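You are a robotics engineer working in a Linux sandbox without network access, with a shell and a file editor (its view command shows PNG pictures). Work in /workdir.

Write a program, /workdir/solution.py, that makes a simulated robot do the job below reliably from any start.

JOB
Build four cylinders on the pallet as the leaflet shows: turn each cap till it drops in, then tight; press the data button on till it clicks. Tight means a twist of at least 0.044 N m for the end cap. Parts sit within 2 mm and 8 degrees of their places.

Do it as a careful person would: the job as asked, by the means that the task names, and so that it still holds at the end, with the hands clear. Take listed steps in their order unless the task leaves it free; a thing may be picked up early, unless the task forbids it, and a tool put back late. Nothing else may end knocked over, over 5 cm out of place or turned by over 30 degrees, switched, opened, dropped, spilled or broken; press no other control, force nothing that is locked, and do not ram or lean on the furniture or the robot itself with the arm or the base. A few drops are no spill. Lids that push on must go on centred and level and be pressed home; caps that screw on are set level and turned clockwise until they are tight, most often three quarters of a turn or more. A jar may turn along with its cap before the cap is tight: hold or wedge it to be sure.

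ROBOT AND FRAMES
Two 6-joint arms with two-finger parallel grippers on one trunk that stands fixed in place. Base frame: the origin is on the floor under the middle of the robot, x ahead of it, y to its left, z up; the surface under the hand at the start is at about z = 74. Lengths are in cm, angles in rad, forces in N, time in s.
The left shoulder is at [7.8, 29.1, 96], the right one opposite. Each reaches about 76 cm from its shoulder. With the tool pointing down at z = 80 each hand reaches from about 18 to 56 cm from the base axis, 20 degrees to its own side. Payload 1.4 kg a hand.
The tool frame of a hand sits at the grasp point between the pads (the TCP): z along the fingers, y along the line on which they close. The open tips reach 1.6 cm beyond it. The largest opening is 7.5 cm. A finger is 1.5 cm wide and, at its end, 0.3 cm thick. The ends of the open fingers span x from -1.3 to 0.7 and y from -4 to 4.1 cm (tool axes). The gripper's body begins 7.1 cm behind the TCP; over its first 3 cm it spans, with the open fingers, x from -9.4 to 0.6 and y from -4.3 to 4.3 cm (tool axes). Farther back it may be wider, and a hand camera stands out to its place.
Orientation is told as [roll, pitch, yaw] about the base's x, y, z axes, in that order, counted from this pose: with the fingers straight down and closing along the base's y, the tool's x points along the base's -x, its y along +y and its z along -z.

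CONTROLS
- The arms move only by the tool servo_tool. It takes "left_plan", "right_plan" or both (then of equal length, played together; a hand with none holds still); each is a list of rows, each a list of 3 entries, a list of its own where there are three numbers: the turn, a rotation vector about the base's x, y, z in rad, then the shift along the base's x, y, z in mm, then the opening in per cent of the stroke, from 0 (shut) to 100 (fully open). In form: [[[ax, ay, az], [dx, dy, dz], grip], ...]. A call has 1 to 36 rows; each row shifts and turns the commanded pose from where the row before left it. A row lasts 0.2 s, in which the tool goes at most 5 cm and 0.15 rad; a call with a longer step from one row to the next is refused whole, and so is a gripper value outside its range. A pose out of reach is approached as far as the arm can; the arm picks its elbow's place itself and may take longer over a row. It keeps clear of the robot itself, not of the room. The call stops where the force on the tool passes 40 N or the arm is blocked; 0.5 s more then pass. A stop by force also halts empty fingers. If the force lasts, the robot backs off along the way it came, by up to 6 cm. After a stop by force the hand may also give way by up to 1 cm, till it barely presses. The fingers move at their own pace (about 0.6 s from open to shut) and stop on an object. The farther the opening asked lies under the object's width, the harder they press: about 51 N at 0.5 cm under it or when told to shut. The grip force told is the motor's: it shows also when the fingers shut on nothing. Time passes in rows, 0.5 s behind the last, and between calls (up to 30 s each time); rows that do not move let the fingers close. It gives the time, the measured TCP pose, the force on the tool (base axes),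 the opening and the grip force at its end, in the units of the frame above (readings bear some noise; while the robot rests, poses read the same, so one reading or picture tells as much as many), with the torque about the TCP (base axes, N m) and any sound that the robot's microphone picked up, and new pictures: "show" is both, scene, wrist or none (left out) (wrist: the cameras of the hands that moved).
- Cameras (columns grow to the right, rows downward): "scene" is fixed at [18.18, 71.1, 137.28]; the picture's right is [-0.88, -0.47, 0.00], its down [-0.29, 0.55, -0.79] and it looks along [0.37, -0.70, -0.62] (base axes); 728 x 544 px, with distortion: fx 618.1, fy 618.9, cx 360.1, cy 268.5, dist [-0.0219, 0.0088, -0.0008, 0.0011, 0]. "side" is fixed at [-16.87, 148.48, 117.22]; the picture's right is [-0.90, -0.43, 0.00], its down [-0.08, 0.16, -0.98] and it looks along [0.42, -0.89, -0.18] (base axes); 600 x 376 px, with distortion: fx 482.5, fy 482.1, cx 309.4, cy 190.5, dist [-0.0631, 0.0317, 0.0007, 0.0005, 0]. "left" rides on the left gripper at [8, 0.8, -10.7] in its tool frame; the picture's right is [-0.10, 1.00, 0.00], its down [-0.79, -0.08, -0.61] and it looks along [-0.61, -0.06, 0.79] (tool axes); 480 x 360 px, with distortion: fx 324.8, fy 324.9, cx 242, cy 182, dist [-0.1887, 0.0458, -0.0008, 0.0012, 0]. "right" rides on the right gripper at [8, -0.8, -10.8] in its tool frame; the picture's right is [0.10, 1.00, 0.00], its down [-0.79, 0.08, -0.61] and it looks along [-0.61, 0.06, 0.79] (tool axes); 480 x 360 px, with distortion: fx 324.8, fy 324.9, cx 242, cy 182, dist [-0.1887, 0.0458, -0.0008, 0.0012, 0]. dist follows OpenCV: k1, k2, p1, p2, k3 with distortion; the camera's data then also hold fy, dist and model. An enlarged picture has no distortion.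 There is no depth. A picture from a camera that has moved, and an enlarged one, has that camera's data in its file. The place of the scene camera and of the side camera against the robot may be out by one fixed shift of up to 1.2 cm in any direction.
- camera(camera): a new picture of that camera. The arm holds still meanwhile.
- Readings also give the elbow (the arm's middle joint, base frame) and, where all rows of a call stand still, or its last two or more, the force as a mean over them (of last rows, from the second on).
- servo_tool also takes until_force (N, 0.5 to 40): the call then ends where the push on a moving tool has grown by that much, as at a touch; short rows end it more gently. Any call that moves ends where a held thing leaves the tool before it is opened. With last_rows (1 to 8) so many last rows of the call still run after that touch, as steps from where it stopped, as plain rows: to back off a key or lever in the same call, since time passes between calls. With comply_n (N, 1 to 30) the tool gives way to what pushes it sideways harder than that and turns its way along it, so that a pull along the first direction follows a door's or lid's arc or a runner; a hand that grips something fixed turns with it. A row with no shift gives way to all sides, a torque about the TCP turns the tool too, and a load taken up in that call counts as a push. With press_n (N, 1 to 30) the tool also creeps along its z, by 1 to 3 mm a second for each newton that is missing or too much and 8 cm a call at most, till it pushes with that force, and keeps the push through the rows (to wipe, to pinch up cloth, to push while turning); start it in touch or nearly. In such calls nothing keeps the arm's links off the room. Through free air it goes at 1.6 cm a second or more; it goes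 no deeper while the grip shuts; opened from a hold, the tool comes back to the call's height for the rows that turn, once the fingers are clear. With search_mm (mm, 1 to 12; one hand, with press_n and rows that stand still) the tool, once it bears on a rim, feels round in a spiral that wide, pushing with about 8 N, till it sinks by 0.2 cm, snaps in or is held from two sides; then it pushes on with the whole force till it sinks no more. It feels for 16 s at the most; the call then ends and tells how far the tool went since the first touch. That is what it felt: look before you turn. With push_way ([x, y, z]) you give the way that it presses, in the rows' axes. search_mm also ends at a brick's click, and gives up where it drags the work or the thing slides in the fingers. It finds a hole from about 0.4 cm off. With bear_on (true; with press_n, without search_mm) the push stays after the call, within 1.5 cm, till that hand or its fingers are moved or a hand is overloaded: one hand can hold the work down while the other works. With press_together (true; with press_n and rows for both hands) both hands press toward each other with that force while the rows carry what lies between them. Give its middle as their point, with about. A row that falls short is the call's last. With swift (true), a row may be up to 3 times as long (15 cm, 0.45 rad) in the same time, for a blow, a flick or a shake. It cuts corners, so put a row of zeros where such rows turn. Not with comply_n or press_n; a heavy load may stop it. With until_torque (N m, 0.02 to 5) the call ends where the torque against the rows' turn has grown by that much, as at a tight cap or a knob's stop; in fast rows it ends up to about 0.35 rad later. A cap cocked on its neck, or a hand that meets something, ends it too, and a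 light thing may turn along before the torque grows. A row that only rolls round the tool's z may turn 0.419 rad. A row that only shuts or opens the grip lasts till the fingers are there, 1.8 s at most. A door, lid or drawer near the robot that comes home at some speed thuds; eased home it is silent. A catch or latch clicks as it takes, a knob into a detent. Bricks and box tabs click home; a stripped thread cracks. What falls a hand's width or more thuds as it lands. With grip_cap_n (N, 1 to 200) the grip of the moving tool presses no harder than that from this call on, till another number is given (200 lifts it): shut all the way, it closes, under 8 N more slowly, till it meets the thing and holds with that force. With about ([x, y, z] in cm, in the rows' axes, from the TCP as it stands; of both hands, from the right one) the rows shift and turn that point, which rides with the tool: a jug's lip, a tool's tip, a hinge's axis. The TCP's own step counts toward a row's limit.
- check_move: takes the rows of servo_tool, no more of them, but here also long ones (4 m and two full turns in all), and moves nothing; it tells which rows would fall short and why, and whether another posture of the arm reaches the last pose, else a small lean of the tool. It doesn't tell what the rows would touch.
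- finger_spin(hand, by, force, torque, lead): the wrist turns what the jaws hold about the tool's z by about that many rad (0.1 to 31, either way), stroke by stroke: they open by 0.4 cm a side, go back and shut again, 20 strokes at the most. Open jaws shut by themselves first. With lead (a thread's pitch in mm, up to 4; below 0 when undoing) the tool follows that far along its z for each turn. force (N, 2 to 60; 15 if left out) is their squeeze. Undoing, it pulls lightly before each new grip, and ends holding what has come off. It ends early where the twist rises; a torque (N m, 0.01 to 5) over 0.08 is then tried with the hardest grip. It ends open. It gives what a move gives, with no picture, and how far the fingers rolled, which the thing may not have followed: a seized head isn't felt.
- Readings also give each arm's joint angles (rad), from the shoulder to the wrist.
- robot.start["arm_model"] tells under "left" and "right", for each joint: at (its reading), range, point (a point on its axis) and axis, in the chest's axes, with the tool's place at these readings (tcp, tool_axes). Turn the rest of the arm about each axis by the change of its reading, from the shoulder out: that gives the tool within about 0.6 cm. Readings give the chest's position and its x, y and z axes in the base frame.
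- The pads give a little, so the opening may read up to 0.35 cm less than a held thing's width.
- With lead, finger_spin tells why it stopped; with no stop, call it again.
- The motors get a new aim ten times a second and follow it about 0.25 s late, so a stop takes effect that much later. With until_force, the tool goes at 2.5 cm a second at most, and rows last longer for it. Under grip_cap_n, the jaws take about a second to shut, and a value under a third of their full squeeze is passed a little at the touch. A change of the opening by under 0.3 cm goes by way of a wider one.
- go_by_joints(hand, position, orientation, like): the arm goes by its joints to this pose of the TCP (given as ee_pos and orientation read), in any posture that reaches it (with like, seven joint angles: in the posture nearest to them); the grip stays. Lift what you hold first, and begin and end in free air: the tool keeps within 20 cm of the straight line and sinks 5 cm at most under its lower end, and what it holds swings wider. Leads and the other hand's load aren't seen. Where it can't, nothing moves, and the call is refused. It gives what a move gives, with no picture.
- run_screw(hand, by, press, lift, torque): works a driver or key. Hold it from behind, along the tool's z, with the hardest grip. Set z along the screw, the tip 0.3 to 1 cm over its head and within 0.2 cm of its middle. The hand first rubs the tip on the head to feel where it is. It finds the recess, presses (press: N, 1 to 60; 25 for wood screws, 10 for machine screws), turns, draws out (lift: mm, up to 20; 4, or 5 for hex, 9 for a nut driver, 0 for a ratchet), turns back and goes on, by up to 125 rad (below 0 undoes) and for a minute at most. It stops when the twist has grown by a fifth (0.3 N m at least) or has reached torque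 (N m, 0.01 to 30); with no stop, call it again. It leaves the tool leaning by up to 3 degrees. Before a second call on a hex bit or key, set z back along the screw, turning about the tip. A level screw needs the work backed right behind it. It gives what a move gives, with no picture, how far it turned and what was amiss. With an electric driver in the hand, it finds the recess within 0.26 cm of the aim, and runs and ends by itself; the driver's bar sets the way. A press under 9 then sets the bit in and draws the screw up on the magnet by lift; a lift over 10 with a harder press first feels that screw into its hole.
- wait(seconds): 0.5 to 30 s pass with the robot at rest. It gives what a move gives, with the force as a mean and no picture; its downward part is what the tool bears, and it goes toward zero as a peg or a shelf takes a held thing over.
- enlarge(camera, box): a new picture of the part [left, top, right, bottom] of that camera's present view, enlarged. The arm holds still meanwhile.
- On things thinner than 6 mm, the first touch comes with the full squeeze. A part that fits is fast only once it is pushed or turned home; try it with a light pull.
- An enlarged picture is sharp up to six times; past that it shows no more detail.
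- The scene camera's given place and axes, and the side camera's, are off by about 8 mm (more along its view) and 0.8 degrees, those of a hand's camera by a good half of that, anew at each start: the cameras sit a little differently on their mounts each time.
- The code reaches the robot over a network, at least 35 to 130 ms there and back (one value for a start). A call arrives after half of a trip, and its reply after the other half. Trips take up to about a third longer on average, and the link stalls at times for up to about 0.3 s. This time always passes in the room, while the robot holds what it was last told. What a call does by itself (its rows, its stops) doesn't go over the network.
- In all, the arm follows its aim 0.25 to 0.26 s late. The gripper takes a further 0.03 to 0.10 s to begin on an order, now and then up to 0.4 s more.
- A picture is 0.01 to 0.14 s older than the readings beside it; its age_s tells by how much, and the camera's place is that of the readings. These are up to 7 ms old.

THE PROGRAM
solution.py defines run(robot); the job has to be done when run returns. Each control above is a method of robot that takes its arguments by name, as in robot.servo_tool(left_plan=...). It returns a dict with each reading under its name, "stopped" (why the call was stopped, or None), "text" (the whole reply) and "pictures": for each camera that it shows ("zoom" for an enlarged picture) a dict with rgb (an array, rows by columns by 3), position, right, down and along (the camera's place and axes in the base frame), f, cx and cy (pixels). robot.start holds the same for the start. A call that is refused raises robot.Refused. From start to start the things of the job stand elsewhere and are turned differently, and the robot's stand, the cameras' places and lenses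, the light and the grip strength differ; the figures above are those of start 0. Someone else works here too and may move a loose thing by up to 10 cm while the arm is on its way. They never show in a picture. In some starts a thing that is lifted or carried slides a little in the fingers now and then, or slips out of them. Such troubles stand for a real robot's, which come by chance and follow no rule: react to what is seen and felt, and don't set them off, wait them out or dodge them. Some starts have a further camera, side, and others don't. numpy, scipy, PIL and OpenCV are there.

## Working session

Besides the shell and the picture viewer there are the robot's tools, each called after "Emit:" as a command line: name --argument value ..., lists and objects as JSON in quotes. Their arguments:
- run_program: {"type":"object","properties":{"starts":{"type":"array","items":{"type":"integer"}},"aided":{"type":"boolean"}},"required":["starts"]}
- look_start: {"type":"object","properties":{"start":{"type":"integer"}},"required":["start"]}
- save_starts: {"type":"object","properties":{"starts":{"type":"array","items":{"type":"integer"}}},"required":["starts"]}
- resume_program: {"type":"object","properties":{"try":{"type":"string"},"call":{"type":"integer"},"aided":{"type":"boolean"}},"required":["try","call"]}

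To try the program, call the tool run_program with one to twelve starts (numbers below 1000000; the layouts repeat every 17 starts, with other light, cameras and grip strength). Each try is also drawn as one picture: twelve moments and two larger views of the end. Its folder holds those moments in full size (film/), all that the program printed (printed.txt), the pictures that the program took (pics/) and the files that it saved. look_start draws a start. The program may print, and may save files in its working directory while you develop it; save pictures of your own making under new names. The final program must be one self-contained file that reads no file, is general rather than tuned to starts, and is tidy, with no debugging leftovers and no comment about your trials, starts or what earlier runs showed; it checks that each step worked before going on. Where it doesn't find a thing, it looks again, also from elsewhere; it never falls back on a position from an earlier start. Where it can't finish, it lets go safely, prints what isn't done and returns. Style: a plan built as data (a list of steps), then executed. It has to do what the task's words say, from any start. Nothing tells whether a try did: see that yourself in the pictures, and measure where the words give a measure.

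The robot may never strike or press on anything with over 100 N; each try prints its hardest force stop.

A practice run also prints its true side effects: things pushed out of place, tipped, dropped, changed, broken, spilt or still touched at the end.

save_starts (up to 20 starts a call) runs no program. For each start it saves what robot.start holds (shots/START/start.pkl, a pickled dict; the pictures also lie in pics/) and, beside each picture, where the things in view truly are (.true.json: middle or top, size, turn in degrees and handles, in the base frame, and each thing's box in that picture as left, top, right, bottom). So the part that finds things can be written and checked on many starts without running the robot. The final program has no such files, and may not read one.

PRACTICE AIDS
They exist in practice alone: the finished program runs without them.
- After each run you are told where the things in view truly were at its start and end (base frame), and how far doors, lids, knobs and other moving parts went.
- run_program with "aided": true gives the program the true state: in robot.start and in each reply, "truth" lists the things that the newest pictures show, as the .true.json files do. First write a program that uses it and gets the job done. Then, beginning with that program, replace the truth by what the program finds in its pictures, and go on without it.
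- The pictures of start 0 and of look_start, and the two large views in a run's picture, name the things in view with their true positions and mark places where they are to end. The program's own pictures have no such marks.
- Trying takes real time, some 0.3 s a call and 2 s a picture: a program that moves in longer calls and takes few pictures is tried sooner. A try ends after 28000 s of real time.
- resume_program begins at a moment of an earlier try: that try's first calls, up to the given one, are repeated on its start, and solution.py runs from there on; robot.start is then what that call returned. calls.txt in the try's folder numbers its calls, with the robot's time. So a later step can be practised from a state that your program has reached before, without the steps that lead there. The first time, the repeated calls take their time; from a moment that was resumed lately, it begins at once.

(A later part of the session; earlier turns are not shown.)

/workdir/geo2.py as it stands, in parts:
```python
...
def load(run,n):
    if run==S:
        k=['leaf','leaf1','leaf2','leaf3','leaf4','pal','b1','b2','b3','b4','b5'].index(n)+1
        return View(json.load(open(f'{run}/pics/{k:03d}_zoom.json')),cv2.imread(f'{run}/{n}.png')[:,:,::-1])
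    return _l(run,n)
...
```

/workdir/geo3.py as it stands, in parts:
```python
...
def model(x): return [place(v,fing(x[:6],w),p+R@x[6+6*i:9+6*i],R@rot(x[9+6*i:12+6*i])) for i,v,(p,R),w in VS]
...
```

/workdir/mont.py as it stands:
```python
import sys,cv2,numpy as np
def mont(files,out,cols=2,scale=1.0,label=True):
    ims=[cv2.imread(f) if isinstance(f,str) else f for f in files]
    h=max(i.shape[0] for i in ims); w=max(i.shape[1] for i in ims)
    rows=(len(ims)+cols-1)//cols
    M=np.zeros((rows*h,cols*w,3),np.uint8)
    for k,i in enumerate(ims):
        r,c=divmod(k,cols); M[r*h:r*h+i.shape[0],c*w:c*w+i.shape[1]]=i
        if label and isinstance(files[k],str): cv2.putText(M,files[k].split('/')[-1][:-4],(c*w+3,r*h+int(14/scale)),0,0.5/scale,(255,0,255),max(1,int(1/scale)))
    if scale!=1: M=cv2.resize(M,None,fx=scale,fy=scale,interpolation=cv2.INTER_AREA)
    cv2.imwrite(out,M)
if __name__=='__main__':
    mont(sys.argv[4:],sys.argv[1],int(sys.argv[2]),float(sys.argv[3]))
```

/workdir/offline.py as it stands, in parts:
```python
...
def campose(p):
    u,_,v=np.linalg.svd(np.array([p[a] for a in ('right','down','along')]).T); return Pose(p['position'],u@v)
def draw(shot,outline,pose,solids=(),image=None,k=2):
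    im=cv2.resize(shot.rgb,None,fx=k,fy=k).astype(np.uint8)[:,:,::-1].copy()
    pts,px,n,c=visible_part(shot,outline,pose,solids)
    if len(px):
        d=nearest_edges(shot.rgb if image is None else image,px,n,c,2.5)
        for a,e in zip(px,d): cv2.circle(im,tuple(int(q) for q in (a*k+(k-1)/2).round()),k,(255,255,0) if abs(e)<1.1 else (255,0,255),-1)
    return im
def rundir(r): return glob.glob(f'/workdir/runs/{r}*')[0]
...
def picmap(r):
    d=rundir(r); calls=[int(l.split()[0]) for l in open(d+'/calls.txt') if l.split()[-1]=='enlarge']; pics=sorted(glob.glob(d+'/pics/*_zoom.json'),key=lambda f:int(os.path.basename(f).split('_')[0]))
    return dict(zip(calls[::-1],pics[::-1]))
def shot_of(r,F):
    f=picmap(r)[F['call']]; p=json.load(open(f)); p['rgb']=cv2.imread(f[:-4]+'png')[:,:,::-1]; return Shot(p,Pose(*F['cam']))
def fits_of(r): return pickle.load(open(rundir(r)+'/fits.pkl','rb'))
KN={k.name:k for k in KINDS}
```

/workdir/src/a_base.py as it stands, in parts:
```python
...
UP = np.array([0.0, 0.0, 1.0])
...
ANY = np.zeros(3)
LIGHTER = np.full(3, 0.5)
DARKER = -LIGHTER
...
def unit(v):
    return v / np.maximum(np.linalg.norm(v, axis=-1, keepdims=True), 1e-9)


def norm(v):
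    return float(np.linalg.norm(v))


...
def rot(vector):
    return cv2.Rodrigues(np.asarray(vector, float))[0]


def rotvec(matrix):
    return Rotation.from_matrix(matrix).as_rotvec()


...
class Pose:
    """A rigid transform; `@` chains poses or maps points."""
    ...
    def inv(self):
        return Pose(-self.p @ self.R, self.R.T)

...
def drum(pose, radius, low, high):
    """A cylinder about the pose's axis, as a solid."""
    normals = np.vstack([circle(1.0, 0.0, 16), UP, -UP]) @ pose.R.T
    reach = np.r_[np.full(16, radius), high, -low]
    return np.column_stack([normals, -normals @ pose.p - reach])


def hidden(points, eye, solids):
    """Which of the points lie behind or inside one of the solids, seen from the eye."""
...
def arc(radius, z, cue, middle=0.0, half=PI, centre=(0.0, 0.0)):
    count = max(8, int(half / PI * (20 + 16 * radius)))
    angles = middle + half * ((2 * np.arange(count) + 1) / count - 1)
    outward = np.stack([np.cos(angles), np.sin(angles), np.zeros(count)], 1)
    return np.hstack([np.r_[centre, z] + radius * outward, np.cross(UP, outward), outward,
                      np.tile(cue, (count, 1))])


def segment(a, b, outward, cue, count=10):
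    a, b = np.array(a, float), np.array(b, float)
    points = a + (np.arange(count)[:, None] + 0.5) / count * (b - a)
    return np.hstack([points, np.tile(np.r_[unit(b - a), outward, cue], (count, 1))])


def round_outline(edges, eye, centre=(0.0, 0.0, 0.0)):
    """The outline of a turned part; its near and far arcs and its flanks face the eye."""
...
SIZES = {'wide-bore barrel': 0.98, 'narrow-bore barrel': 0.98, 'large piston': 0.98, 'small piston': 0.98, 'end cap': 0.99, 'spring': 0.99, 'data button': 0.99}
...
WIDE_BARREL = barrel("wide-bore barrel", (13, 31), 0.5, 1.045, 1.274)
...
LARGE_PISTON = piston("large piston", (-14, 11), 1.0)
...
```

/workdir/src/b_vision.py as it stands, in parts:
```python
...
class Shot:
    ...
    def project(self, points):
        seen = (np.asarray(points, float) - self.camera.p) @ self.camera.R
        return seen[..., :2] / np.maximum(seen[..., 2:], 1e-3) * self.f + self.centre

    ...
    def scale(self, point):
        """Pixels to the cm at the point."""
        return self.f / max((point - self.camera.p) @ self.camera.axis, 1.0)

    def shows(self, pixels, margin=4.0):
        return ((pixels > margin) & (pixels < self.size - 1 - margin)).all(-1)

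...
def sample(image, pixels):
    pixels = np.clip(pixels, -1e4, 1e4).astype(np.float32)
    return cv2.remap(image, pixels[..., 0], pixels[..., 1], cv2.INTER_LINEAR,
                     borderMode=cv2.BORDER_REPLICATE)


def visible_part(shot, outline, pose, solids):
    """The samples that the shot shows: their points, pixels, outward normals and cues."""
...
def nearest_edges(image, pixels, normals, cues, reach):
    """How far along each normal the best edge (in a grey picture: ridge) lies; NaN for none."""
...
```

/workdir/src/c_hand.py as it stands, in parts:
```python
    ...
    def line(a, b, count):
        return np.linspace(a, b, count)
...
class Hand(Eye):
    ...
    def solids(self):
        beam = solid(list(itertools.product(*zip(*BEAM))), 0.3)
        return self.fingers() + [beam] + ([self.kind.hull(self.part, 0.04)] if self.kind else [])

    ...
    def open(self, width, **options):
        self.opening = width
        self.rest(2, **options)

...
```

View /workdir/view/m.png

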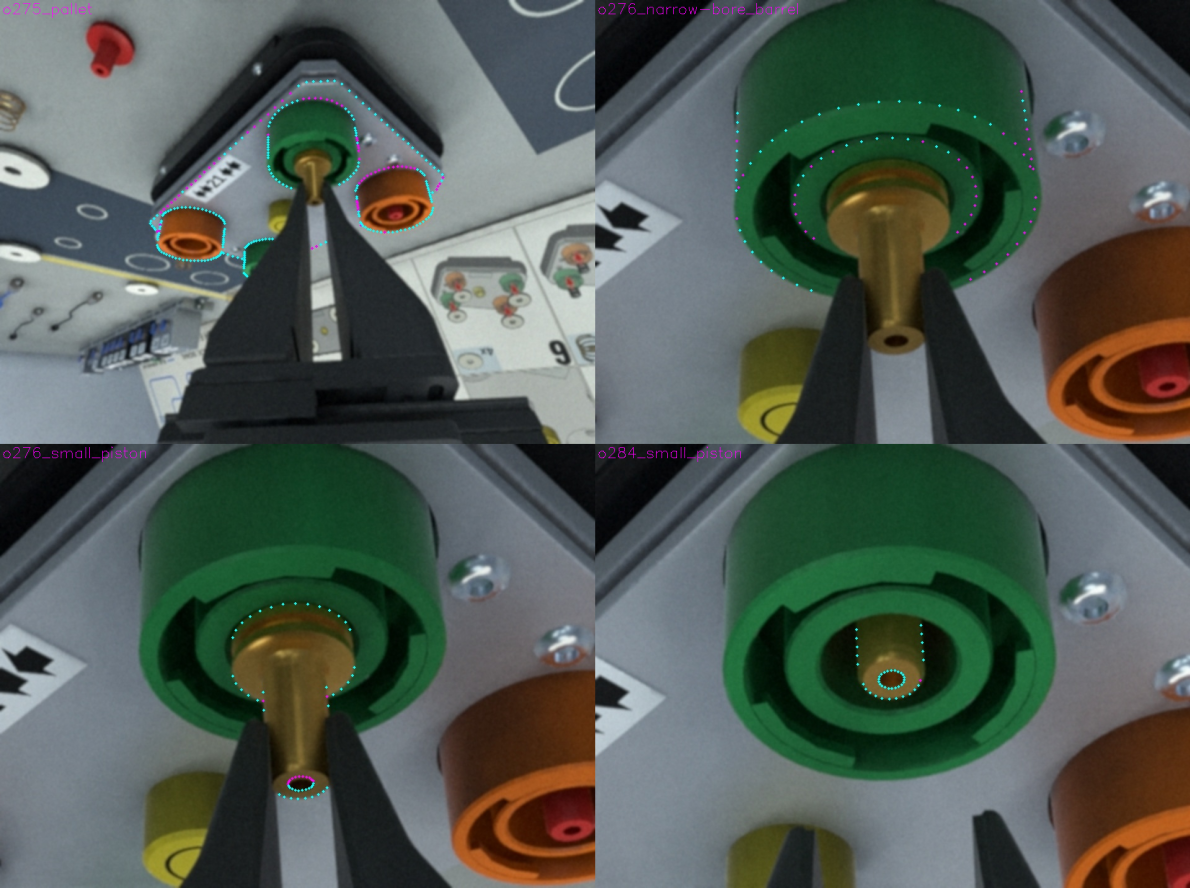

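```bash
cd /workdir; python3 - <<'EOF'
exec(open('offline.py').read())
import json
d=json.load(open(glob.glob('shots/1/pics/*scene.true.json')[0])) if glob.glob('shots/1/pics/*scene.true.json') else json.load(open(glob.glob('shots/1/**/*scene*.true.json',recursive=True)[0]))
T=d['things'] if isinstance(d,dict) else d
seen=set()
for t in T:
    if t['name'] not in seen: seen.add(t['name']); print({k:v for k,v in t.items() if k!='box'})
m=picmap('029'); print([os.path.basename(m[c]) for c in (275,276,283,284)])
a=cv2.imread(m[275][:-4]+'png')[10:260,100:400]; b=cv2.imread(picmap('028')[59][:-4]+'png')
cv2.imwrite('view/a.png',cv2.resize(a,None,fx=3.2,fy=3.2,interpolation=cv2.INTER_CUBIC)); 
cv2.imwrite('view/b.png',cv2.resize(b[20:300,60:420],None,fx=2.8,fy=2.8,interpolation=cv2.INTER_CUBIC))
EOF
```

```text
{'name': 'workpiece pallet', 'centre': [38.8, 2.5, 76.4], 'size': [12.2, 17.8, 4.9], 'yaw': 180.0, 'tilt': 0, 'foot_top_z': [74.0, 78.9]}
{'name': 'wide-bore barrel', 'centre': [59.3, 31.4, 75.2], 'size': [4.0, 4.0, 2.5], 'yaw': 114.0, 'tilt': 0, 'foot_top_z': [74.0, 76.5]}
{'name': 'large piston', 'centre': [27.4, 3.2, 75.1], 'size': [2.0, 2.0, 2.2], 'yaw': -11.0, 'tilt': 0, 'foot_top_z': [74.0, 76.2]}
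{'name': 'coil spring', 'centre': [41.3, -16.9, 74.8], 'size': [1.5, 1.5, 1.6], 'yaw': -116.0, 'tilt': 0, 'foot_top_z': [74.0, 75.6]}
{'name': 'narrow-bore barrel', 'centre': [49.9, -1.1, 75.2], 'size': [4.0, 4.0, 2.5], 'yaw': -154.0, 'tilt': 0, 'foot_top_z': [74.0, 76.5]}
{'name': 'small piston', 'centre': [31.2, 21.0, 75.1], 'size': [1.6, 1.6, 2.2], 'yaw': -62.0, 'tilt': 0, 'foot_top_z': [74.0, 76.2]}
{'name': 'end cap', 'centre': [41.7, -29.7, 74.4], 'size': [4.0, 4.0, 0.8], 'yaw': 56.0, 'tilt': 0, 'foot_top_z': [74.0, 74.8]}
['311_zoom.json', '312_zoom.json', '319_zoom.json', '320_zoom.json']
```

View /workdir/view/a.png

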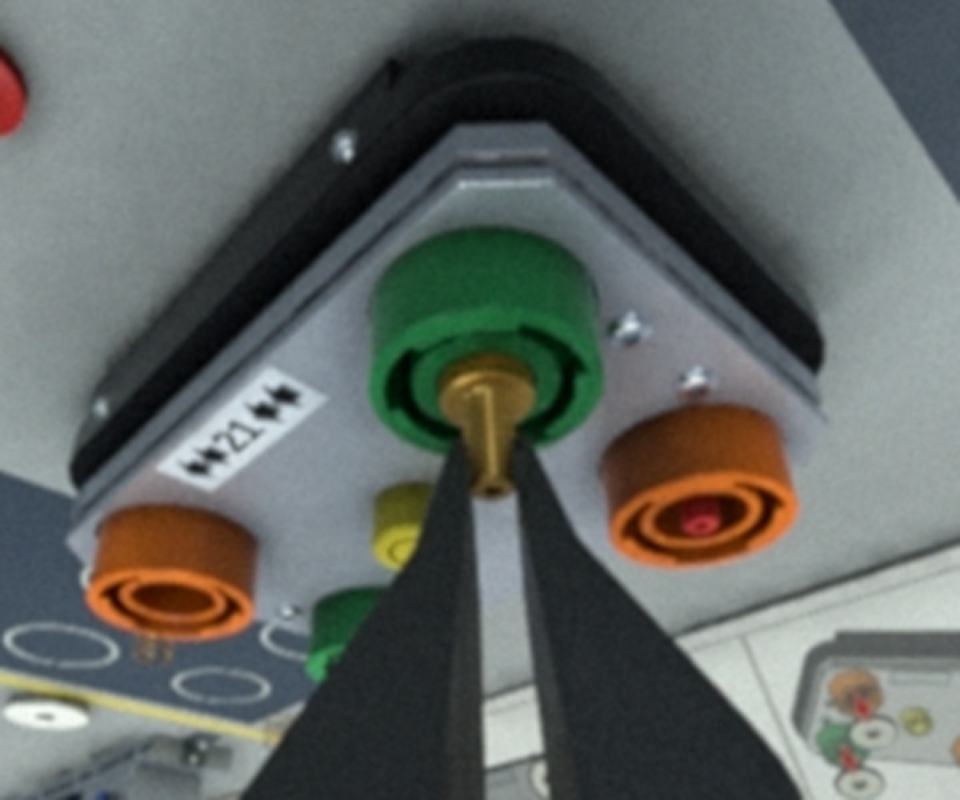

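```bash
cd /workdir; cat > cal.py <<'EOF'
exec(open('offline.py').read())
SIZES.clear()
def joint(data,model,theta,free,iters=8,spans=None,verbose=True):
    """data: list of dict(shots,pose,solids(pose),spread,...); model(theta,item,eye)->outline,groups"""
    names=list(free); theta=dict(theta)
    for it in range(iters):
        A=np.zeros((len(names),)*2); b=np.zeros(len(names)); keep=[]; G={}
        for D in data:
            J=[];K=[];r=[];W=[];g=[]
            for shot in D['shots']:
                pose=D['pose']; eye=pose.inv()@shot.camera.p
                o,gr=model(theta,D,eye); o2=o.copy()
                pts=pose@o[:,:3]; px=shot.project(pts); m=shot.shows(px)&~hidden(pts,shot.camera.p,D['solids'](pose))
                if m.sum()<5: continue
                pts,px,n,c=visible_part(shot,o[m],pose,[]); sc=shot.scale(pose.p)
                span=max(2.5,(spans or [.2,.15,.1,.07,.05,.05,.05,.05,.05,.05,.05,.05])[it]*sc)
                miss=nearest_edges(shot.rgb if D.get('image') is None else D['image'],px,n,c,span)
                mo=[np.broadcast_to(a,pts.shape) for a in pose.R.T]+[np.cross(a,pts-pose.p) for a in pose.R.T]
                J.append(np.stack([((shot.project(pts+1e-3*q)-px)*n).sum(1) for q in mo],1)*1e3)
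                cols=[]
                for k in names:
                    t=dict(theta); t[k]+=1e-4; o3,_=model(t,D,eye)
                    cols.append(((shot.project(pose@o3[m,:3])-px)*n).sum(1)*1e4 if len(o3)==len(o) else np.zeros(len(px)))
                K.append(np.stack(cols,1)); ok=np.isfinite(miss); miss=np.nan_to_num(miss); noise=max(.3*span,.7)
                r.append(miss); W.append(ok/(1+(miss/noise)**2)**2/noise**2)
                for a,e,f in zip(np.array(gr)[m],miss,ok): G.setdefault(a,[]).append(e/sc if f else np.nan)
            J,K,r,W=np.vstack(J),np.vstack(K),np.concatenate(r),np.concatenate(W)
            H=J.T@(J*W[:,None])+np.diag(np.array(D['spread'],float)**-2); C=J.T@(K*W[:,None]); h=J.T@(W*r)
            if 'prior' in D: h-=np.array(D['spread'],float)**-2*np.r_[(D['pose'].p-D['prior'].p)@D['pose'].R,rotvec(D['prior'].R.T@D['pose'].R)]
            Hi=np.linalg.inv(H); A+=K.T@(K*W[:,None])-C.T@Hi@C; b+=K.T@(W*r)-C.T@Hi@h; keep.append((D,Hi,C,h))
        d=np.linalg.solve(A+np.eye(len(names))*300,b)*(it>0)
        for k,v in zip(names,d): theta[k]+=v
        for D,Hi,C,h in keep: s=Hi@(h-C@d); D['pose']=D['pose']@Pose(s[:3],rot(s[3:]))
    sd=np.sqrt(np.diag(np.linalg.inv(A+np.eye(len(names))*30)))
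    print(' '.join(f'{k}={theta[k]:.3f}±{e:.3f}' for k,e in zip(names,sd)))
    if verbose:
        for a,v in sorted(G.items()): v=np.array(v); print(f'  {a:12s} n={len(v):5d} found={np.isfinite(v).mean():.2f} med={np.nanmedian(v):+.3f} mad={np.nanmedian(np.abs(v-np.nanmedian(v))):.3f}')
    return theta
def cat(pieces): return np.vstack([p for _,p in pieces]),[n for n,p in pieces for _ in p]
def round_pieces(edges,eye,centre=(0,0,0)): return [(n,round_outline([e],eye,centre)) for n,e in edges]
def barrel_edges(t,k):
    w='W' if k is WIDE_BARREL else 'N'
    return [('flank',('flanks',t['R'],(0.2,2.3),ANY)),('bottom',('near',t['R'],t['zb'],ANY)),('far',('far',t['Rf'],2.5,ANY)),('near',('near',t['Rn'],t['zn'],ANY)),
            ('boss'+w,('ring',t['boss'+w],t['zboss'],DARKER)),('bore'+w,('ring',t['bore'+w],t['zbore'],LIGHTER))]
TB=dict(R=2.0,zb=.03,Rf=1.99,Rn=2.0,zn=2.46,bossW=1.274,bossN=1.224,boreW=1.045,boreN=.836,zboss=2.31,zbore=2.28)
EOF
cat > cal1.py <<'EOF'
exec(open('cal.py').read())
data=[]
for r in ('028','029'):
    for F in fits_of(r):
        if 'barrel' in F['kind'] and F['q']>.7 and F['spread'][0]>.2 and F['call'] not in [d['call'] for d in data]:
            k=KN[F['kind']]; s=shot_of(r,F); p=Pose(*F['pose']); p=Pose(s.camera.p+(p.p-s.camera.p)/.98,p.R)
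            data.append(dict(call=F['call'],kind=k,shots=[s],pose=p,solids=lambda pose,S=F['solids']:S,spread=[1,1,1,.1,.1,.01]))
print(len(data))
t=joint(data,lambda t,D,eye:cat(round_pieces(barrel_edges(t,D['kind']),eye)),TB,[k for k in TB if k!='R'])
EOF
python3 cal1.py
```

```text
31
zb=0.088±0.005 Rf=1.990±0.003 Rn=2.010±0.002 zn=2.523±0.006 bossW=1.258±0.002 bossN=1.258±0.002 boreW=1.028±0.001 boreN=0.830±0.001 zboss=2.317±0.004 zbore=2.301±0.004
  boreN        n=  462 found=0.98 med=+0.000 mad=0.004
  boreW        n=  477 found=0.99 med=+0.000 mad=0.006
  bossN        n=  562 found=0.98 med=+0.001 mad=0.006
  bossW        n=  532 found=0.96 med=-0.000 mad=0.005
  bottom       n=  635 found=0.96 med=-0.000 mad=0.003
  far          n=  540 found=1.00 med=+0.000 mad=0.005
  flank        n=  464 found=1.00 med=-0.002 mad=0.012
  near         n=  590 found=0.98 med=+0.000 mad=0.003
```

```bash
cd /workdir; cat > cal2.py <<'EOF'
exec(open('cal.py').read())
data=[];dr=[]
for r in ('027','028','029'):
    pm=picmap(r); L={}
    for F in fits_of(r):
        if F['kind']=='pallet' and F['q']>.68 and F['call']>48 and (F['call'] not in L or F['q']>L[F['call']]['q']): L[F['call']]=F
    for c,F in L.items():
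        s=shot_of(r,F); shots=[s]; filled=[[KN[n] for n in f] for f in F['filled']]
        if c+1 in pm and r+str(c):
            s2=shot_of(r,dict(call=c+1,cam=F['cam'])); rel=campose(json.load(open(pm[c]))).inv()@campose(json.load(open(pm[c+1]))); dr.append(norm(rel.p)); s2.camera=s.camera@rel
            if s2.f>1.5*s.f: shots.append(s2)
        p=Pose(*F['pose']); k=1.017
        p=Pose(s.camera.p+(p.p-s.camera.p)*k,p.R)
        so=[np.c_[q[:,:3],q[:,3]-0.1] for q in F['solids']]
        data.append(dict(call=c,run=r,filled=filled,shots=shots,pose=p,spread=[1,1,1,.1,.1,.1],S=so))
print(len(data),'drift',np.percentile(dr,[50,90,100]))
for D in data:
    def so(pose,D=D):
        out=list(D['S'])+[drum(pose,30,-4,-.0)][:0]
        for c,parts in zip([(3.35,5.59),(-3.35,-5.59),(3.35,-5.59),(-3.35,5.59)],D['filled']):
            if parts: out+=[drum(pose@Pose(np.r_[c,0]),1.88,0,1.55)]
        return out+[drum(pose,1.2,0,1.5)]*bool(D['filled'][4])
    D['solids']=so
def model(t,D,eye):
    hx,hy,co=t['hx'],t['hy'],t['co']; P=[]
    def ring(hx,hy,co,z): return [np.array([a*x,b*y,z]) for a,b,x,y in ((1,1,hx,hy-co),(1,1,hx-co,hy),(-1,1,hx-co,hy),(-1,1,hx,hy-co),(-1,-1,hx,hy-co),(-1,-1,hx-co,hy),(1,-1,hx-co,hy),(1,-1,hx,hy-co))]
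    top=ring(hx,hy,co,0); low=ring(hx+t['eb'],hy+t['eb'],t['cb'],-t['hb']); near=ring(hx+t['en'],hy+t['en'],co,0)
    for i in range(8):
        a,b=top[i],top[(i+1)%8]; out=unit(np.cross(b-a,UP)); n=[5,20,5,30][i%4]; nm=['c','y','c','x'][i%4]
        if (eye-a)@out>0.12*norm(eye-a):
            P+=[('topnear'+nm,segment(near[i],near[(i+1)%8],out,ANY,n)),('low'+nm,segment(low[i],low[(i+1)%8],out,DARKER,n))]
        else: P+=[('topfar'+nm,segment(a,b,out,ANY,n))]
    for (sx,sy),parts in zip(((1,1),(-1,-1),(1,-1),(-1,1)),D['filled']):
        c=np.array([sx*t['px'],sy*t['py'],0.0])
        if not parts: P+=[('pocket',arc(t['pr'],0.0,LIGHTER,centre=c[:2]))]; continue
        e=[x for x in barrel_edges(t,parts[0]) if x[0] not in('bottom','flank') and (len(parts)<2 or 'bore' not in x[0] or 1)]+[('flank',('flanks',2.0,(0.9,2.3),ANY))]
        P+=round_pieces(e,eye,c-UP*t['depth'])+round_pieces([('foot',('near',t['rfoot'],0,ANY))],eye,c)
    return cat(P)
T=dict(TB,zn=2.5,Rn=2.0,bossW=1.258,bossN=1.258,boreW=1.028,boreN=.83,zboss=2.31,zbore=2.3,hx=5.62,hy=8.33,co=1.0,cb=1.0,eb=0,en=0,hb=1.1,px=3.345,py=5.59,pr=2.08,depth=.69,rfoot=2.05)
import sys
if len(sys.argv)>1:
    for hb in (.7,.85,1,1.15,1.3): print(hb); joint(copy.deepcopy(data[:20]),model,dict(T,hb=hb),['hb'],iters=3,spans=[.1]*3)
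else:
    t=joint(data,model,T,['hx','hy','co','cb','eb','en','hb','px','py','pr','depth','rfoot','Rn','zn','Rf','zboss','zbore'],iters=10)
    pickle.dump((t,[(D['run'],D['call'],D['pose'].p,D['pose'].R) for D in data]),open('cal2.pkl','wb'))
    for n,D in enumerate([data[2],data[-3]]):
        for m,s in enumerate(D['shots']): cv2.imwrite(f'view/c{n}{m}.png',draw(s,model(t,D,D['pose'].inv()@s.camera.p)[0],D['pose'],D['solids'](D['pose'])))
EOF
time python3 cal2.py; python3 mont.py view/m.png 2 0.62 view/c00.png view/c01.png view/c10.png view/c11.png
```

```text
64 drift [0.01       0.06095364 0.15297059]
hx=5.658±0.002 hy=8.383±0.004 co=1.007±0.003 cb=1.016±0.009 eb=0.044±0.005 en=0.014±0.002 hb=1.289±0.015 px=3.357±0.001 py=5.623±0.002 pr=2.090±0.001 depth=0.691±0.003 rfoot=2.053±0.002 Rn=2.007±0.002 zn=2.464±0.004 Rf=2.000±0.002 zboss=2.333±0.003 zbore=2.290±0.003
  boreN        n= 1113 found=1.00 med=+0.000 mad=0.020
  boreW        n= 1879 found=1.00 med=-0.013 mad=0.021
  bossN        n= 1698 found=0.96 med=+0.007 mad=0.019
  bossW        n= 2162 found=0.85 med=+0.007 mad=0.014
  far          n= 2435 found=0.98 med=-0.002 mad=0.026
  flank        n= 1977 found=0.99 med=-0.011 mad=0.024
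  foot         n= 2235 found=0.98 med=-0.000 mad=0.019
  lowc         n=   75 found=1.00 med=-0.003 mad=0.015
  lowx         n=  639 found=0.92 med=+0.017 mad=0.022
  lowy         n=  694 found=1.00 med=+0.008 mad=0.012
  near         n= 2234 found=0.98 med=+0.006 mad=0.021
  pocket       n= 5366 found=1.00 med=+0.000 mad=0.007
  topfarc      n=  728 found=0.94 med=-0.002 mad=0.009
  topfarx      n= 1769 found=0.97 med=-0.002 mad=0.009
  topfary      n= 1123 found=0.98 med=+0.002 mad=0.005
  topnearc     n=   90 found=1.00 med=+0.010 mad=0.012
  topnearx     n=  682 found=0.89 med=+0.016 mad=0.047
  topneary     n=  785 found=1.00 med=+0.001 mad=0.019
real	0m50.719s
user	0m50.498s
sys	0m0.380s
```

View /workdir/view/m.png

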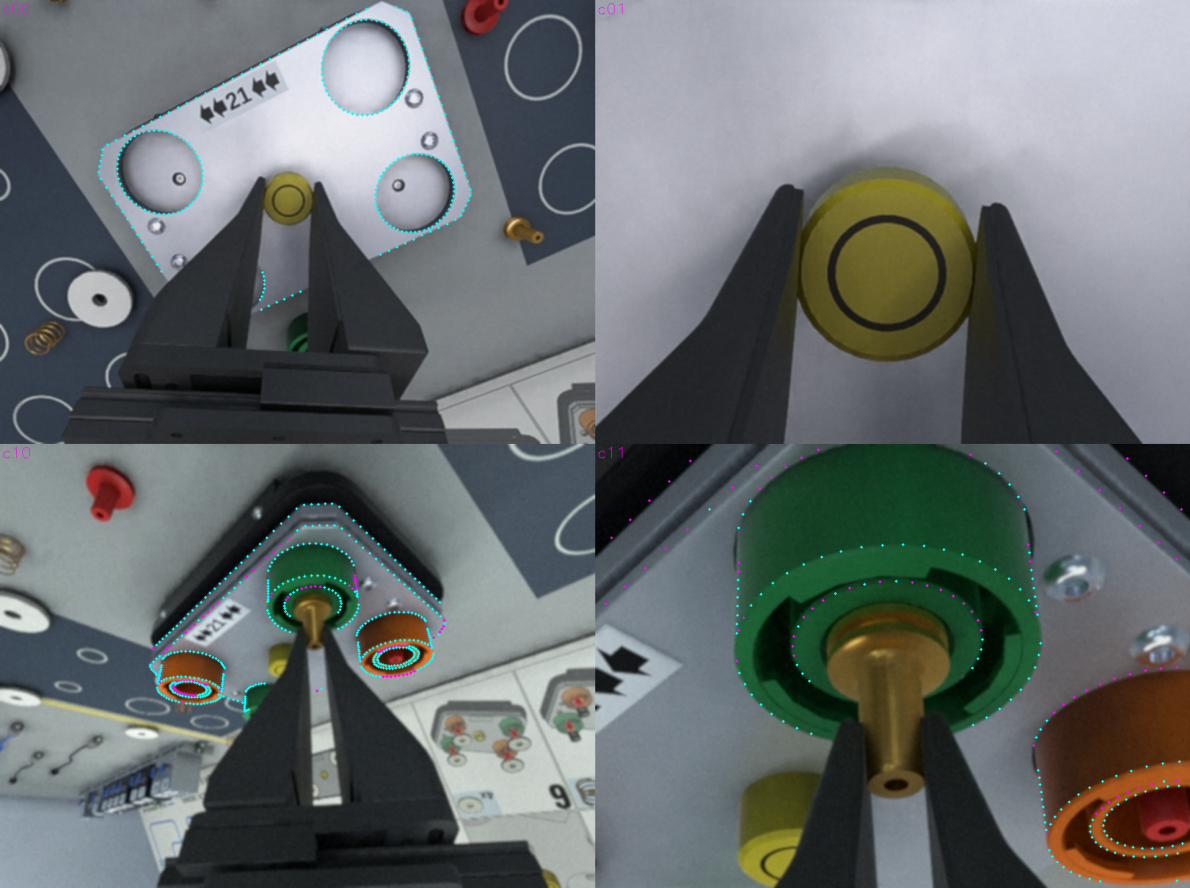

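```bash
cd /workdir; python3 - <<'EOF'
exec(open('offline.py').read())
for r in ('029',):
    pm=picmap(r); T={int(l.split()[0]):l.split()[1:] for l in open(rundir(r)+'/calls.txt')}
    for c in sorted(pm):
        if c+1 in pm and c>200:
            a,b=json.load(open(pm[c])),json.load(open(pm[c+1])); d=np.subtract(b['position'],a['position']); w=rotvec(campose(b).R@campose(a).R.T)
            print(c,T[c-1][0],T[c][0],T[c+1][0],d.round(2),np.degrees(w).round(2),a['age_s'],b['age_s'])
EOF
grep -n "enlarge" explib.py xlib.py | head
```

```text
206 211.2 211.5 212.9 [-0.01  0.    0.  ] [ 0.01  0.01 -0.  ] 0.023 0.044
207 211.5 212.9 213.0 [0. 0. 0.] [-0.  0. -0.] 0.044 0.03
210 215.1 215.1 215.2 [0.   0.   0.01] [ 0. -0.  0.] 0.036 0.032
213 217.1 217.1 217.4 [-0.01 -0.01  0.  ] [ 0.01  0.02 -0.04] 0.049 0.021
216 219.6 219.7 219.8 [0.03 0.08 0.03] [-0.01  0.01  0.08] 0.049 0.045
221 223.6 223.7 223.8 [ 0.    0.   -0.01] [-0.  0. -0.] 0.021 0.037
232 238.1 238.2 238.9 [-0.13 -0.08 -0.01] [ 0.04  0.03 -0.08] 0.034 0.031
233 238.2 238.9 239.0 [0. 0. 0.] [0. 0. 0.] 0.031 0.041
236 241.0 241.1 241.2 [0.01 0.   0.  ] [0. 0. 0.] 0.023 0.019
239 243.0 243.1 243.2 [-0.01 -0.01  0.01] [-0.   -0.01  0.  ] 0.026 0.035
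244 247.1 247.2 247.3 [-0.01  0.01  0.05] [ 0.02  0.02 -0.01] 0.024 0.034
256 261.6 261.7 263.6 [-0.01  0.01 -0.01] [0.   0.07 0.  ] 0.037 0.02
257 261.7 263.6 265.7 [0. 0. 0.] [ 0.01  0.01 -0.01] 0.02 0.042
260 267.7 267.8 269.7 [0.03 0.01 0.  ] [-0.04 -0.05  0.06] 0.038 0.047
263 271.5 271.6 271.7 [0. 0. 0.] [-0.   -0.01  0.  ] 0.034 0.026
266 274.0 274.0 275.9 [0.05 0.04 0.01] [-0.06 -0.02  0.07] 0.018 0.031
269 278.2 278.2 278.4 [0. 0. 0.] [0. 0. 0.] 0.046 0.032
272 280.6 280.6 280.8 [ 0.   -0.01  0.  ] [-0.01 -0.   -0.  ] 0.047 0.019
275 283.0 283.1 283.2 [0.   0.   0.01] [-0.01 -0.01 -0.  ] 0.024 0.03
278 285.4 285.5 285.6 [0. 0. 0.] [ 0. -0. -0.] 0.049 0.025
283 289.5 289.6 291.4 [ 0.   -0.01 -0.01] [0. 0. 0.] 0.03 0.033
explib.py:23:        r=s.r.camera(camera=cam) if box is None else s.r.enlarge(camera=cam,box=list(box))
```

```bash
cd /workdir; cat > t8.py <<'EOF'
exec(open('offline.py').read())
t,P=pickle.load(open('cal2.pkl','rb'))
ims=[]
for r,c,p,R in P:
    if (r,c) not in (('029',269),('029',272),('029',213),('029',239),('028',138),('028',104),('029',163),('029',187)): continue
    F=[F for F in fits_of(r) if F['call']==c][0]; pose=Pose(p,R); 
    for cc in (c,c+1):
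        s=shot_of(r,dict(call=cc,cam=F['cam'])); eye=pose.inv()@s.camera.p
        for ax,h,L in ((0,t['hx'],8),(1,t['hy'],5)):
            if abs(eye[ax])<h+2: continue
            zs=np.arange(.4,-2,-.02); us=np.arange(-L,L,.04); G=np.zeros((len(zs),len(us),3)); G[...,ax]=np.sign(eye[ax])*h; G[...,1-ax]=us; G[...,2]=zs[:,None]
            px=s.project(pose@G); im=(sample(s.rgb,px)*s.shows(px)[...,None]).astype(np.uint8)[:,:,::-1].copy(); im=cv2.resize(im,(300,120))
            for z in (0,-.5,-1,-1.5): cv2.line(im,(0,int((.4-z)/.02)),(12,int((.4-z)/.02)),(0,0,255))
            cv2.putText(im,f'{cc} {ax}',(20,12),0,.4,(255,0,255)); ims.append(im)
while len(ims)%3: ims.append(ims[0]*0)
cv2.imwrite('view/m.png',np.vstack([np.hstack(ims[i:i+3]) for i in range(0,len(ims),3)]))
EOF
python3 t8.py
```

```text
(no output)
```

View /workdir/view/m.png

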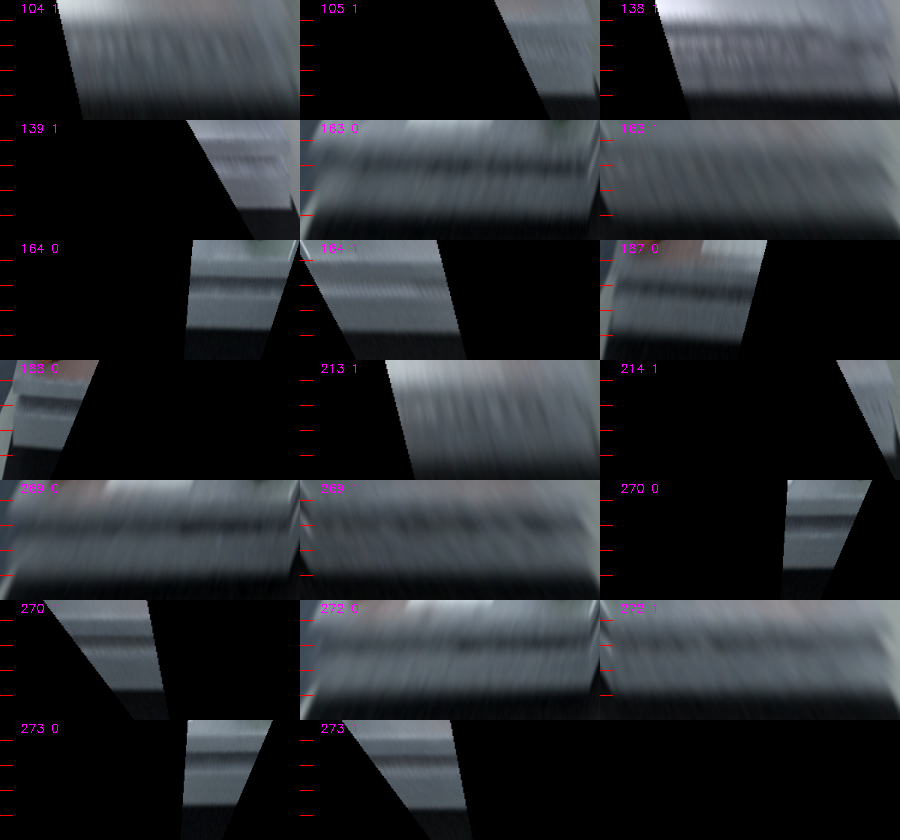

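```bash
cd /workdir; python3 - <<'EOF'
s=open('cal2.py').read()
s=s.replace("if s2.f>1.5*s.f: shots.append(s2)","if s2.f>1.5*s.f and dr[-1]<.018: shots.append(s2)")
s=s.replace("""if (eye-a)@out>0.12*norm(eye-a):
            P+=[('topnear'+nm,segment(near[i],near[(i+1)%8],out,ANY,n)),('low'+nm""","""if (eye-a)@out>0:
            P+=[('low'+nm""")
s=s.replace("hb=1.1,px=3.345,py=5.59,pr=2.08","hb=1.4,px=3.355,py=5.62,pr=2.09").replace("hx=5.62,hy=8.33","hx=5.655,hy=8.38").replace("k=1.017","k=1.021")
s=s.replace("'cb','eb','en','hb'","'cb','eb','hb'").replace("iters=10)","iters=8)")
s=s.replace("def model(t,D,eye):","import sys\nfor D in data:\n    for s in D['shots']: s.centre=s.centre+float(sys.argv[1])\nsys.argv=sys.argv[:1]\ndef model(t,D,eye):")
open('cal2.py','w').write(s)
EOF
(python3 cal2.py -0.5 > /tmp/a.txt &  python3 cal2.py 0 > /tmp/b.txt; wait); cat /tmp/a.txt /tmp/b.txt
```

```text
64 drift [0.01       0.06095364 0.15297059]
hx=5.651±0.003 hy=8.379±0.004 co=1.006±0.004 cb=1.048±0.009 eb=0.008±0.004 hb=1.434±0.013 px=3.355±0.001 py=5.618±0.003 pr=2.089±0.001 depth=0.714±0.004 rfoot=2.055±0.002 Rn=2.012±0.002 zn=2.481±0.004 Rf=2.002±0.002 zboss=2.349±0.003 zbore=2.299±0.003
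  boreN        n= 1021 found=1.00 med=-0.001 mad=0.022
  boreW        n= 1796 found=1.00 med=-0.018 mad=0.022
  bossN        n= 1553 found=0.95 med=+0.006 mad=0.018
  bossW        n= 2065 found=0.85 med=+0.010 mad=0.018
  far          n= 2298 found=0.99 med=+0.000 mad=0.023
  flank        n= 1846 found=0.99 med=-0.011 mad=0.025
  foot         n= 2110 found=0.99 med=+0.001 mad=0.019
  lowc         n=   75 found=1.00 med=+0.000 mad=0.017
  lowx         n=  705 found=0.98 med=-0.001 mad=0.014
  lowy         n=  685 found=1.00 med=+0.006 mad=0.010
  near         n= 2079 found=0.98 med=+0.002 mad=0.019
  pocket       n= 5325 found=1.00 med=-0.000 mad=0.006
  topfarc      n=  699 found=0.95 med=-0.001 mad=0.009
  topfarx      n= 1640 found=0.97 med=+0.000 mad=0.009
  topfary      n= 1112 found=0.98 med=-0.001 mad=0.004
64 drift [0.01       0.06095364 0.15297059]
hx=5.658±0.003 hy=8.389±0.004 co=1.008±0.004 cb=1.053±0.009 eb=0.005±0.004 hb=1.451±0.013 px=3.359±0.001 py=5.627±0.003 pr=2.091±0.001 depth=0.699±0.004 rfoot=2.061±0.002 Rn=2.008±0.002 zn=2.462±0.004 Rf=1.998±0.002 zboss=2.334±0.003 zbore=2.289±0.003
  boreN        n= 1027 found=1.00 med=-0.001 mad=0.022
  boreW        n= 1799 found=1.00 med=-0.015 mad=0.021
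  bossN        n= 1559 found=0.95 med=+0.006 mad=0.020
  bossW        n= 2064 found=0.85 med=+0.008 mad=0.014
  far          n= 2291 found=0.99 med=-0.001 mad=0.028
  flank        n= 1848 found=1.00 med=-0.010 mad=0.023
  foot         n= 2109 found=1.00 med=+0.001 mad=0.017
  lowc         n=   75 found=1.00 med=-0.003 mad=0.012
  lowx         n=  703 found=0.93 med=+0.001 mad=0.012
  lowy         n=  684 found=1.00 med=+0.003 mad=0.011
  near         n= 2082 found=0.98 med=+0.006 mad=0.021
  pocket       n= 5341 found=1.00 med=+0.000 mad=0.007
  topfarc      n=  700 found=0.96 med=-0.001 mad=0.009
  topfarx      n= 1649 found=0.97 med=-0.001 mad=0.009
  topfary      n= 1118 found=0.98 med=+0.001 mad=0.004
```

```bash
cd /workdir; cat > cal3.py <<'EOF'
exec(open('cal.py').read())
def load(name,runs,k=.98):
    data=[]
    for r in runs:
        for F in fits_of(r):
            if name in F['kind'] and F['q']>.6 and F['spread'][0]>.2 and F['call']>48 and (r,F['call']) not in [d['call'] for d in data]:
                kk=KN[F['kind']]; s=shot_of(r,F); p=Pose(*F['pose']); p=Pose(s.camera.p+(p.p-s.camera.p)/k,p.R)
                data.append(dict(call=(r,F['call']),kind=kk,shots=[s],pose=p,prior=p,solids=lambda pose,S=F['solids'],kk=kk:S+kk.solids(pose),spread=[1,1,1,.01,.01,.01]))
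    print(name,len(data)); return data
def pist(t,D,eye):
    R=t['RL'] if D['kind'] is LARGE_PISTON else t['RS']; w='L' if D['kind'] is LARGE_PISTON else 'S'
    return cat(round_pieces([('flank'+w,("flanks",t['rs'],(0.7,2.0),ANY)),('near'+w,("near",R,t['zb'],ANY)),('far'+w,("far",R,t['zh'],ANY)),('hole'+w,("ring",t['rh'],t['H'],ANY)),('top'+w,("far",t['rt'],t['zt'],ANY))],eye))
data=load('piston',['029'])
T=dict(RL=1.0,RS=.8,rs=.41,zb=.02,zh=.42,rh=.159,H=2.2,rt=.352,zt=2.2)
m=pist
t=joint(data,m,T,['rs','zb','zh','rh','rt','RS','zt'])
ims=[]
for n,D in enumerate([data[1],data[2],data[-10],data[-9]]):
    s=D['shots'][0]; im=draw(s,m(t,D,D['pose'].inv()@s.camera.p)[0],D['pose'],D['solids'](D['pose'])); c=(2*s.project(D['pose']@(UP*1.1))).astype(int); cv2.imwrite(f'view/c{n}.png',im[max(c[1]-220,0):c[1]+220,max(c[0]-240,0):c[0]+240])
EOF
python3 cal3.py;  python3 mont.py view/m.png 2 1 view/c0.png view/c1.png view/c2.png view/c3.png
```

```text
piston 24
rs=0.407±0.002 zb=0.009±0.010 zh=0.431±0.008 rh=0.149±0.001 rt=0.360±0.005 RS=0.793±0.003 zt=2.179±0.005
  farL         n=   68 found=1.00 med=+0.000 mad=0.004
  farS         n=  156 found=0.97 med=+0.001 mad=0.003
  flankL       n=   46 found=1.00 med=-0.001 mad=0.004
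  flankS       n=  136 found=0.98 med=-0.001 mad=0.004
  holeL        n=  136 found=0.99 med=+0.002 mad=0.003
  holeS        n=  352 found=1.00 med=-0.001 mad=0.004
  nearL        n=  105 found=0.97 med=+0.000 mad=0.003
  nearS        n=  238 found=0.96 med=-0.000 mad=0.002
  topL         n=   52 found=1.00 med=-0.000 mad=0.004
  topS         n=  134 found=1.00 med=+0.000 mad=0.002
```

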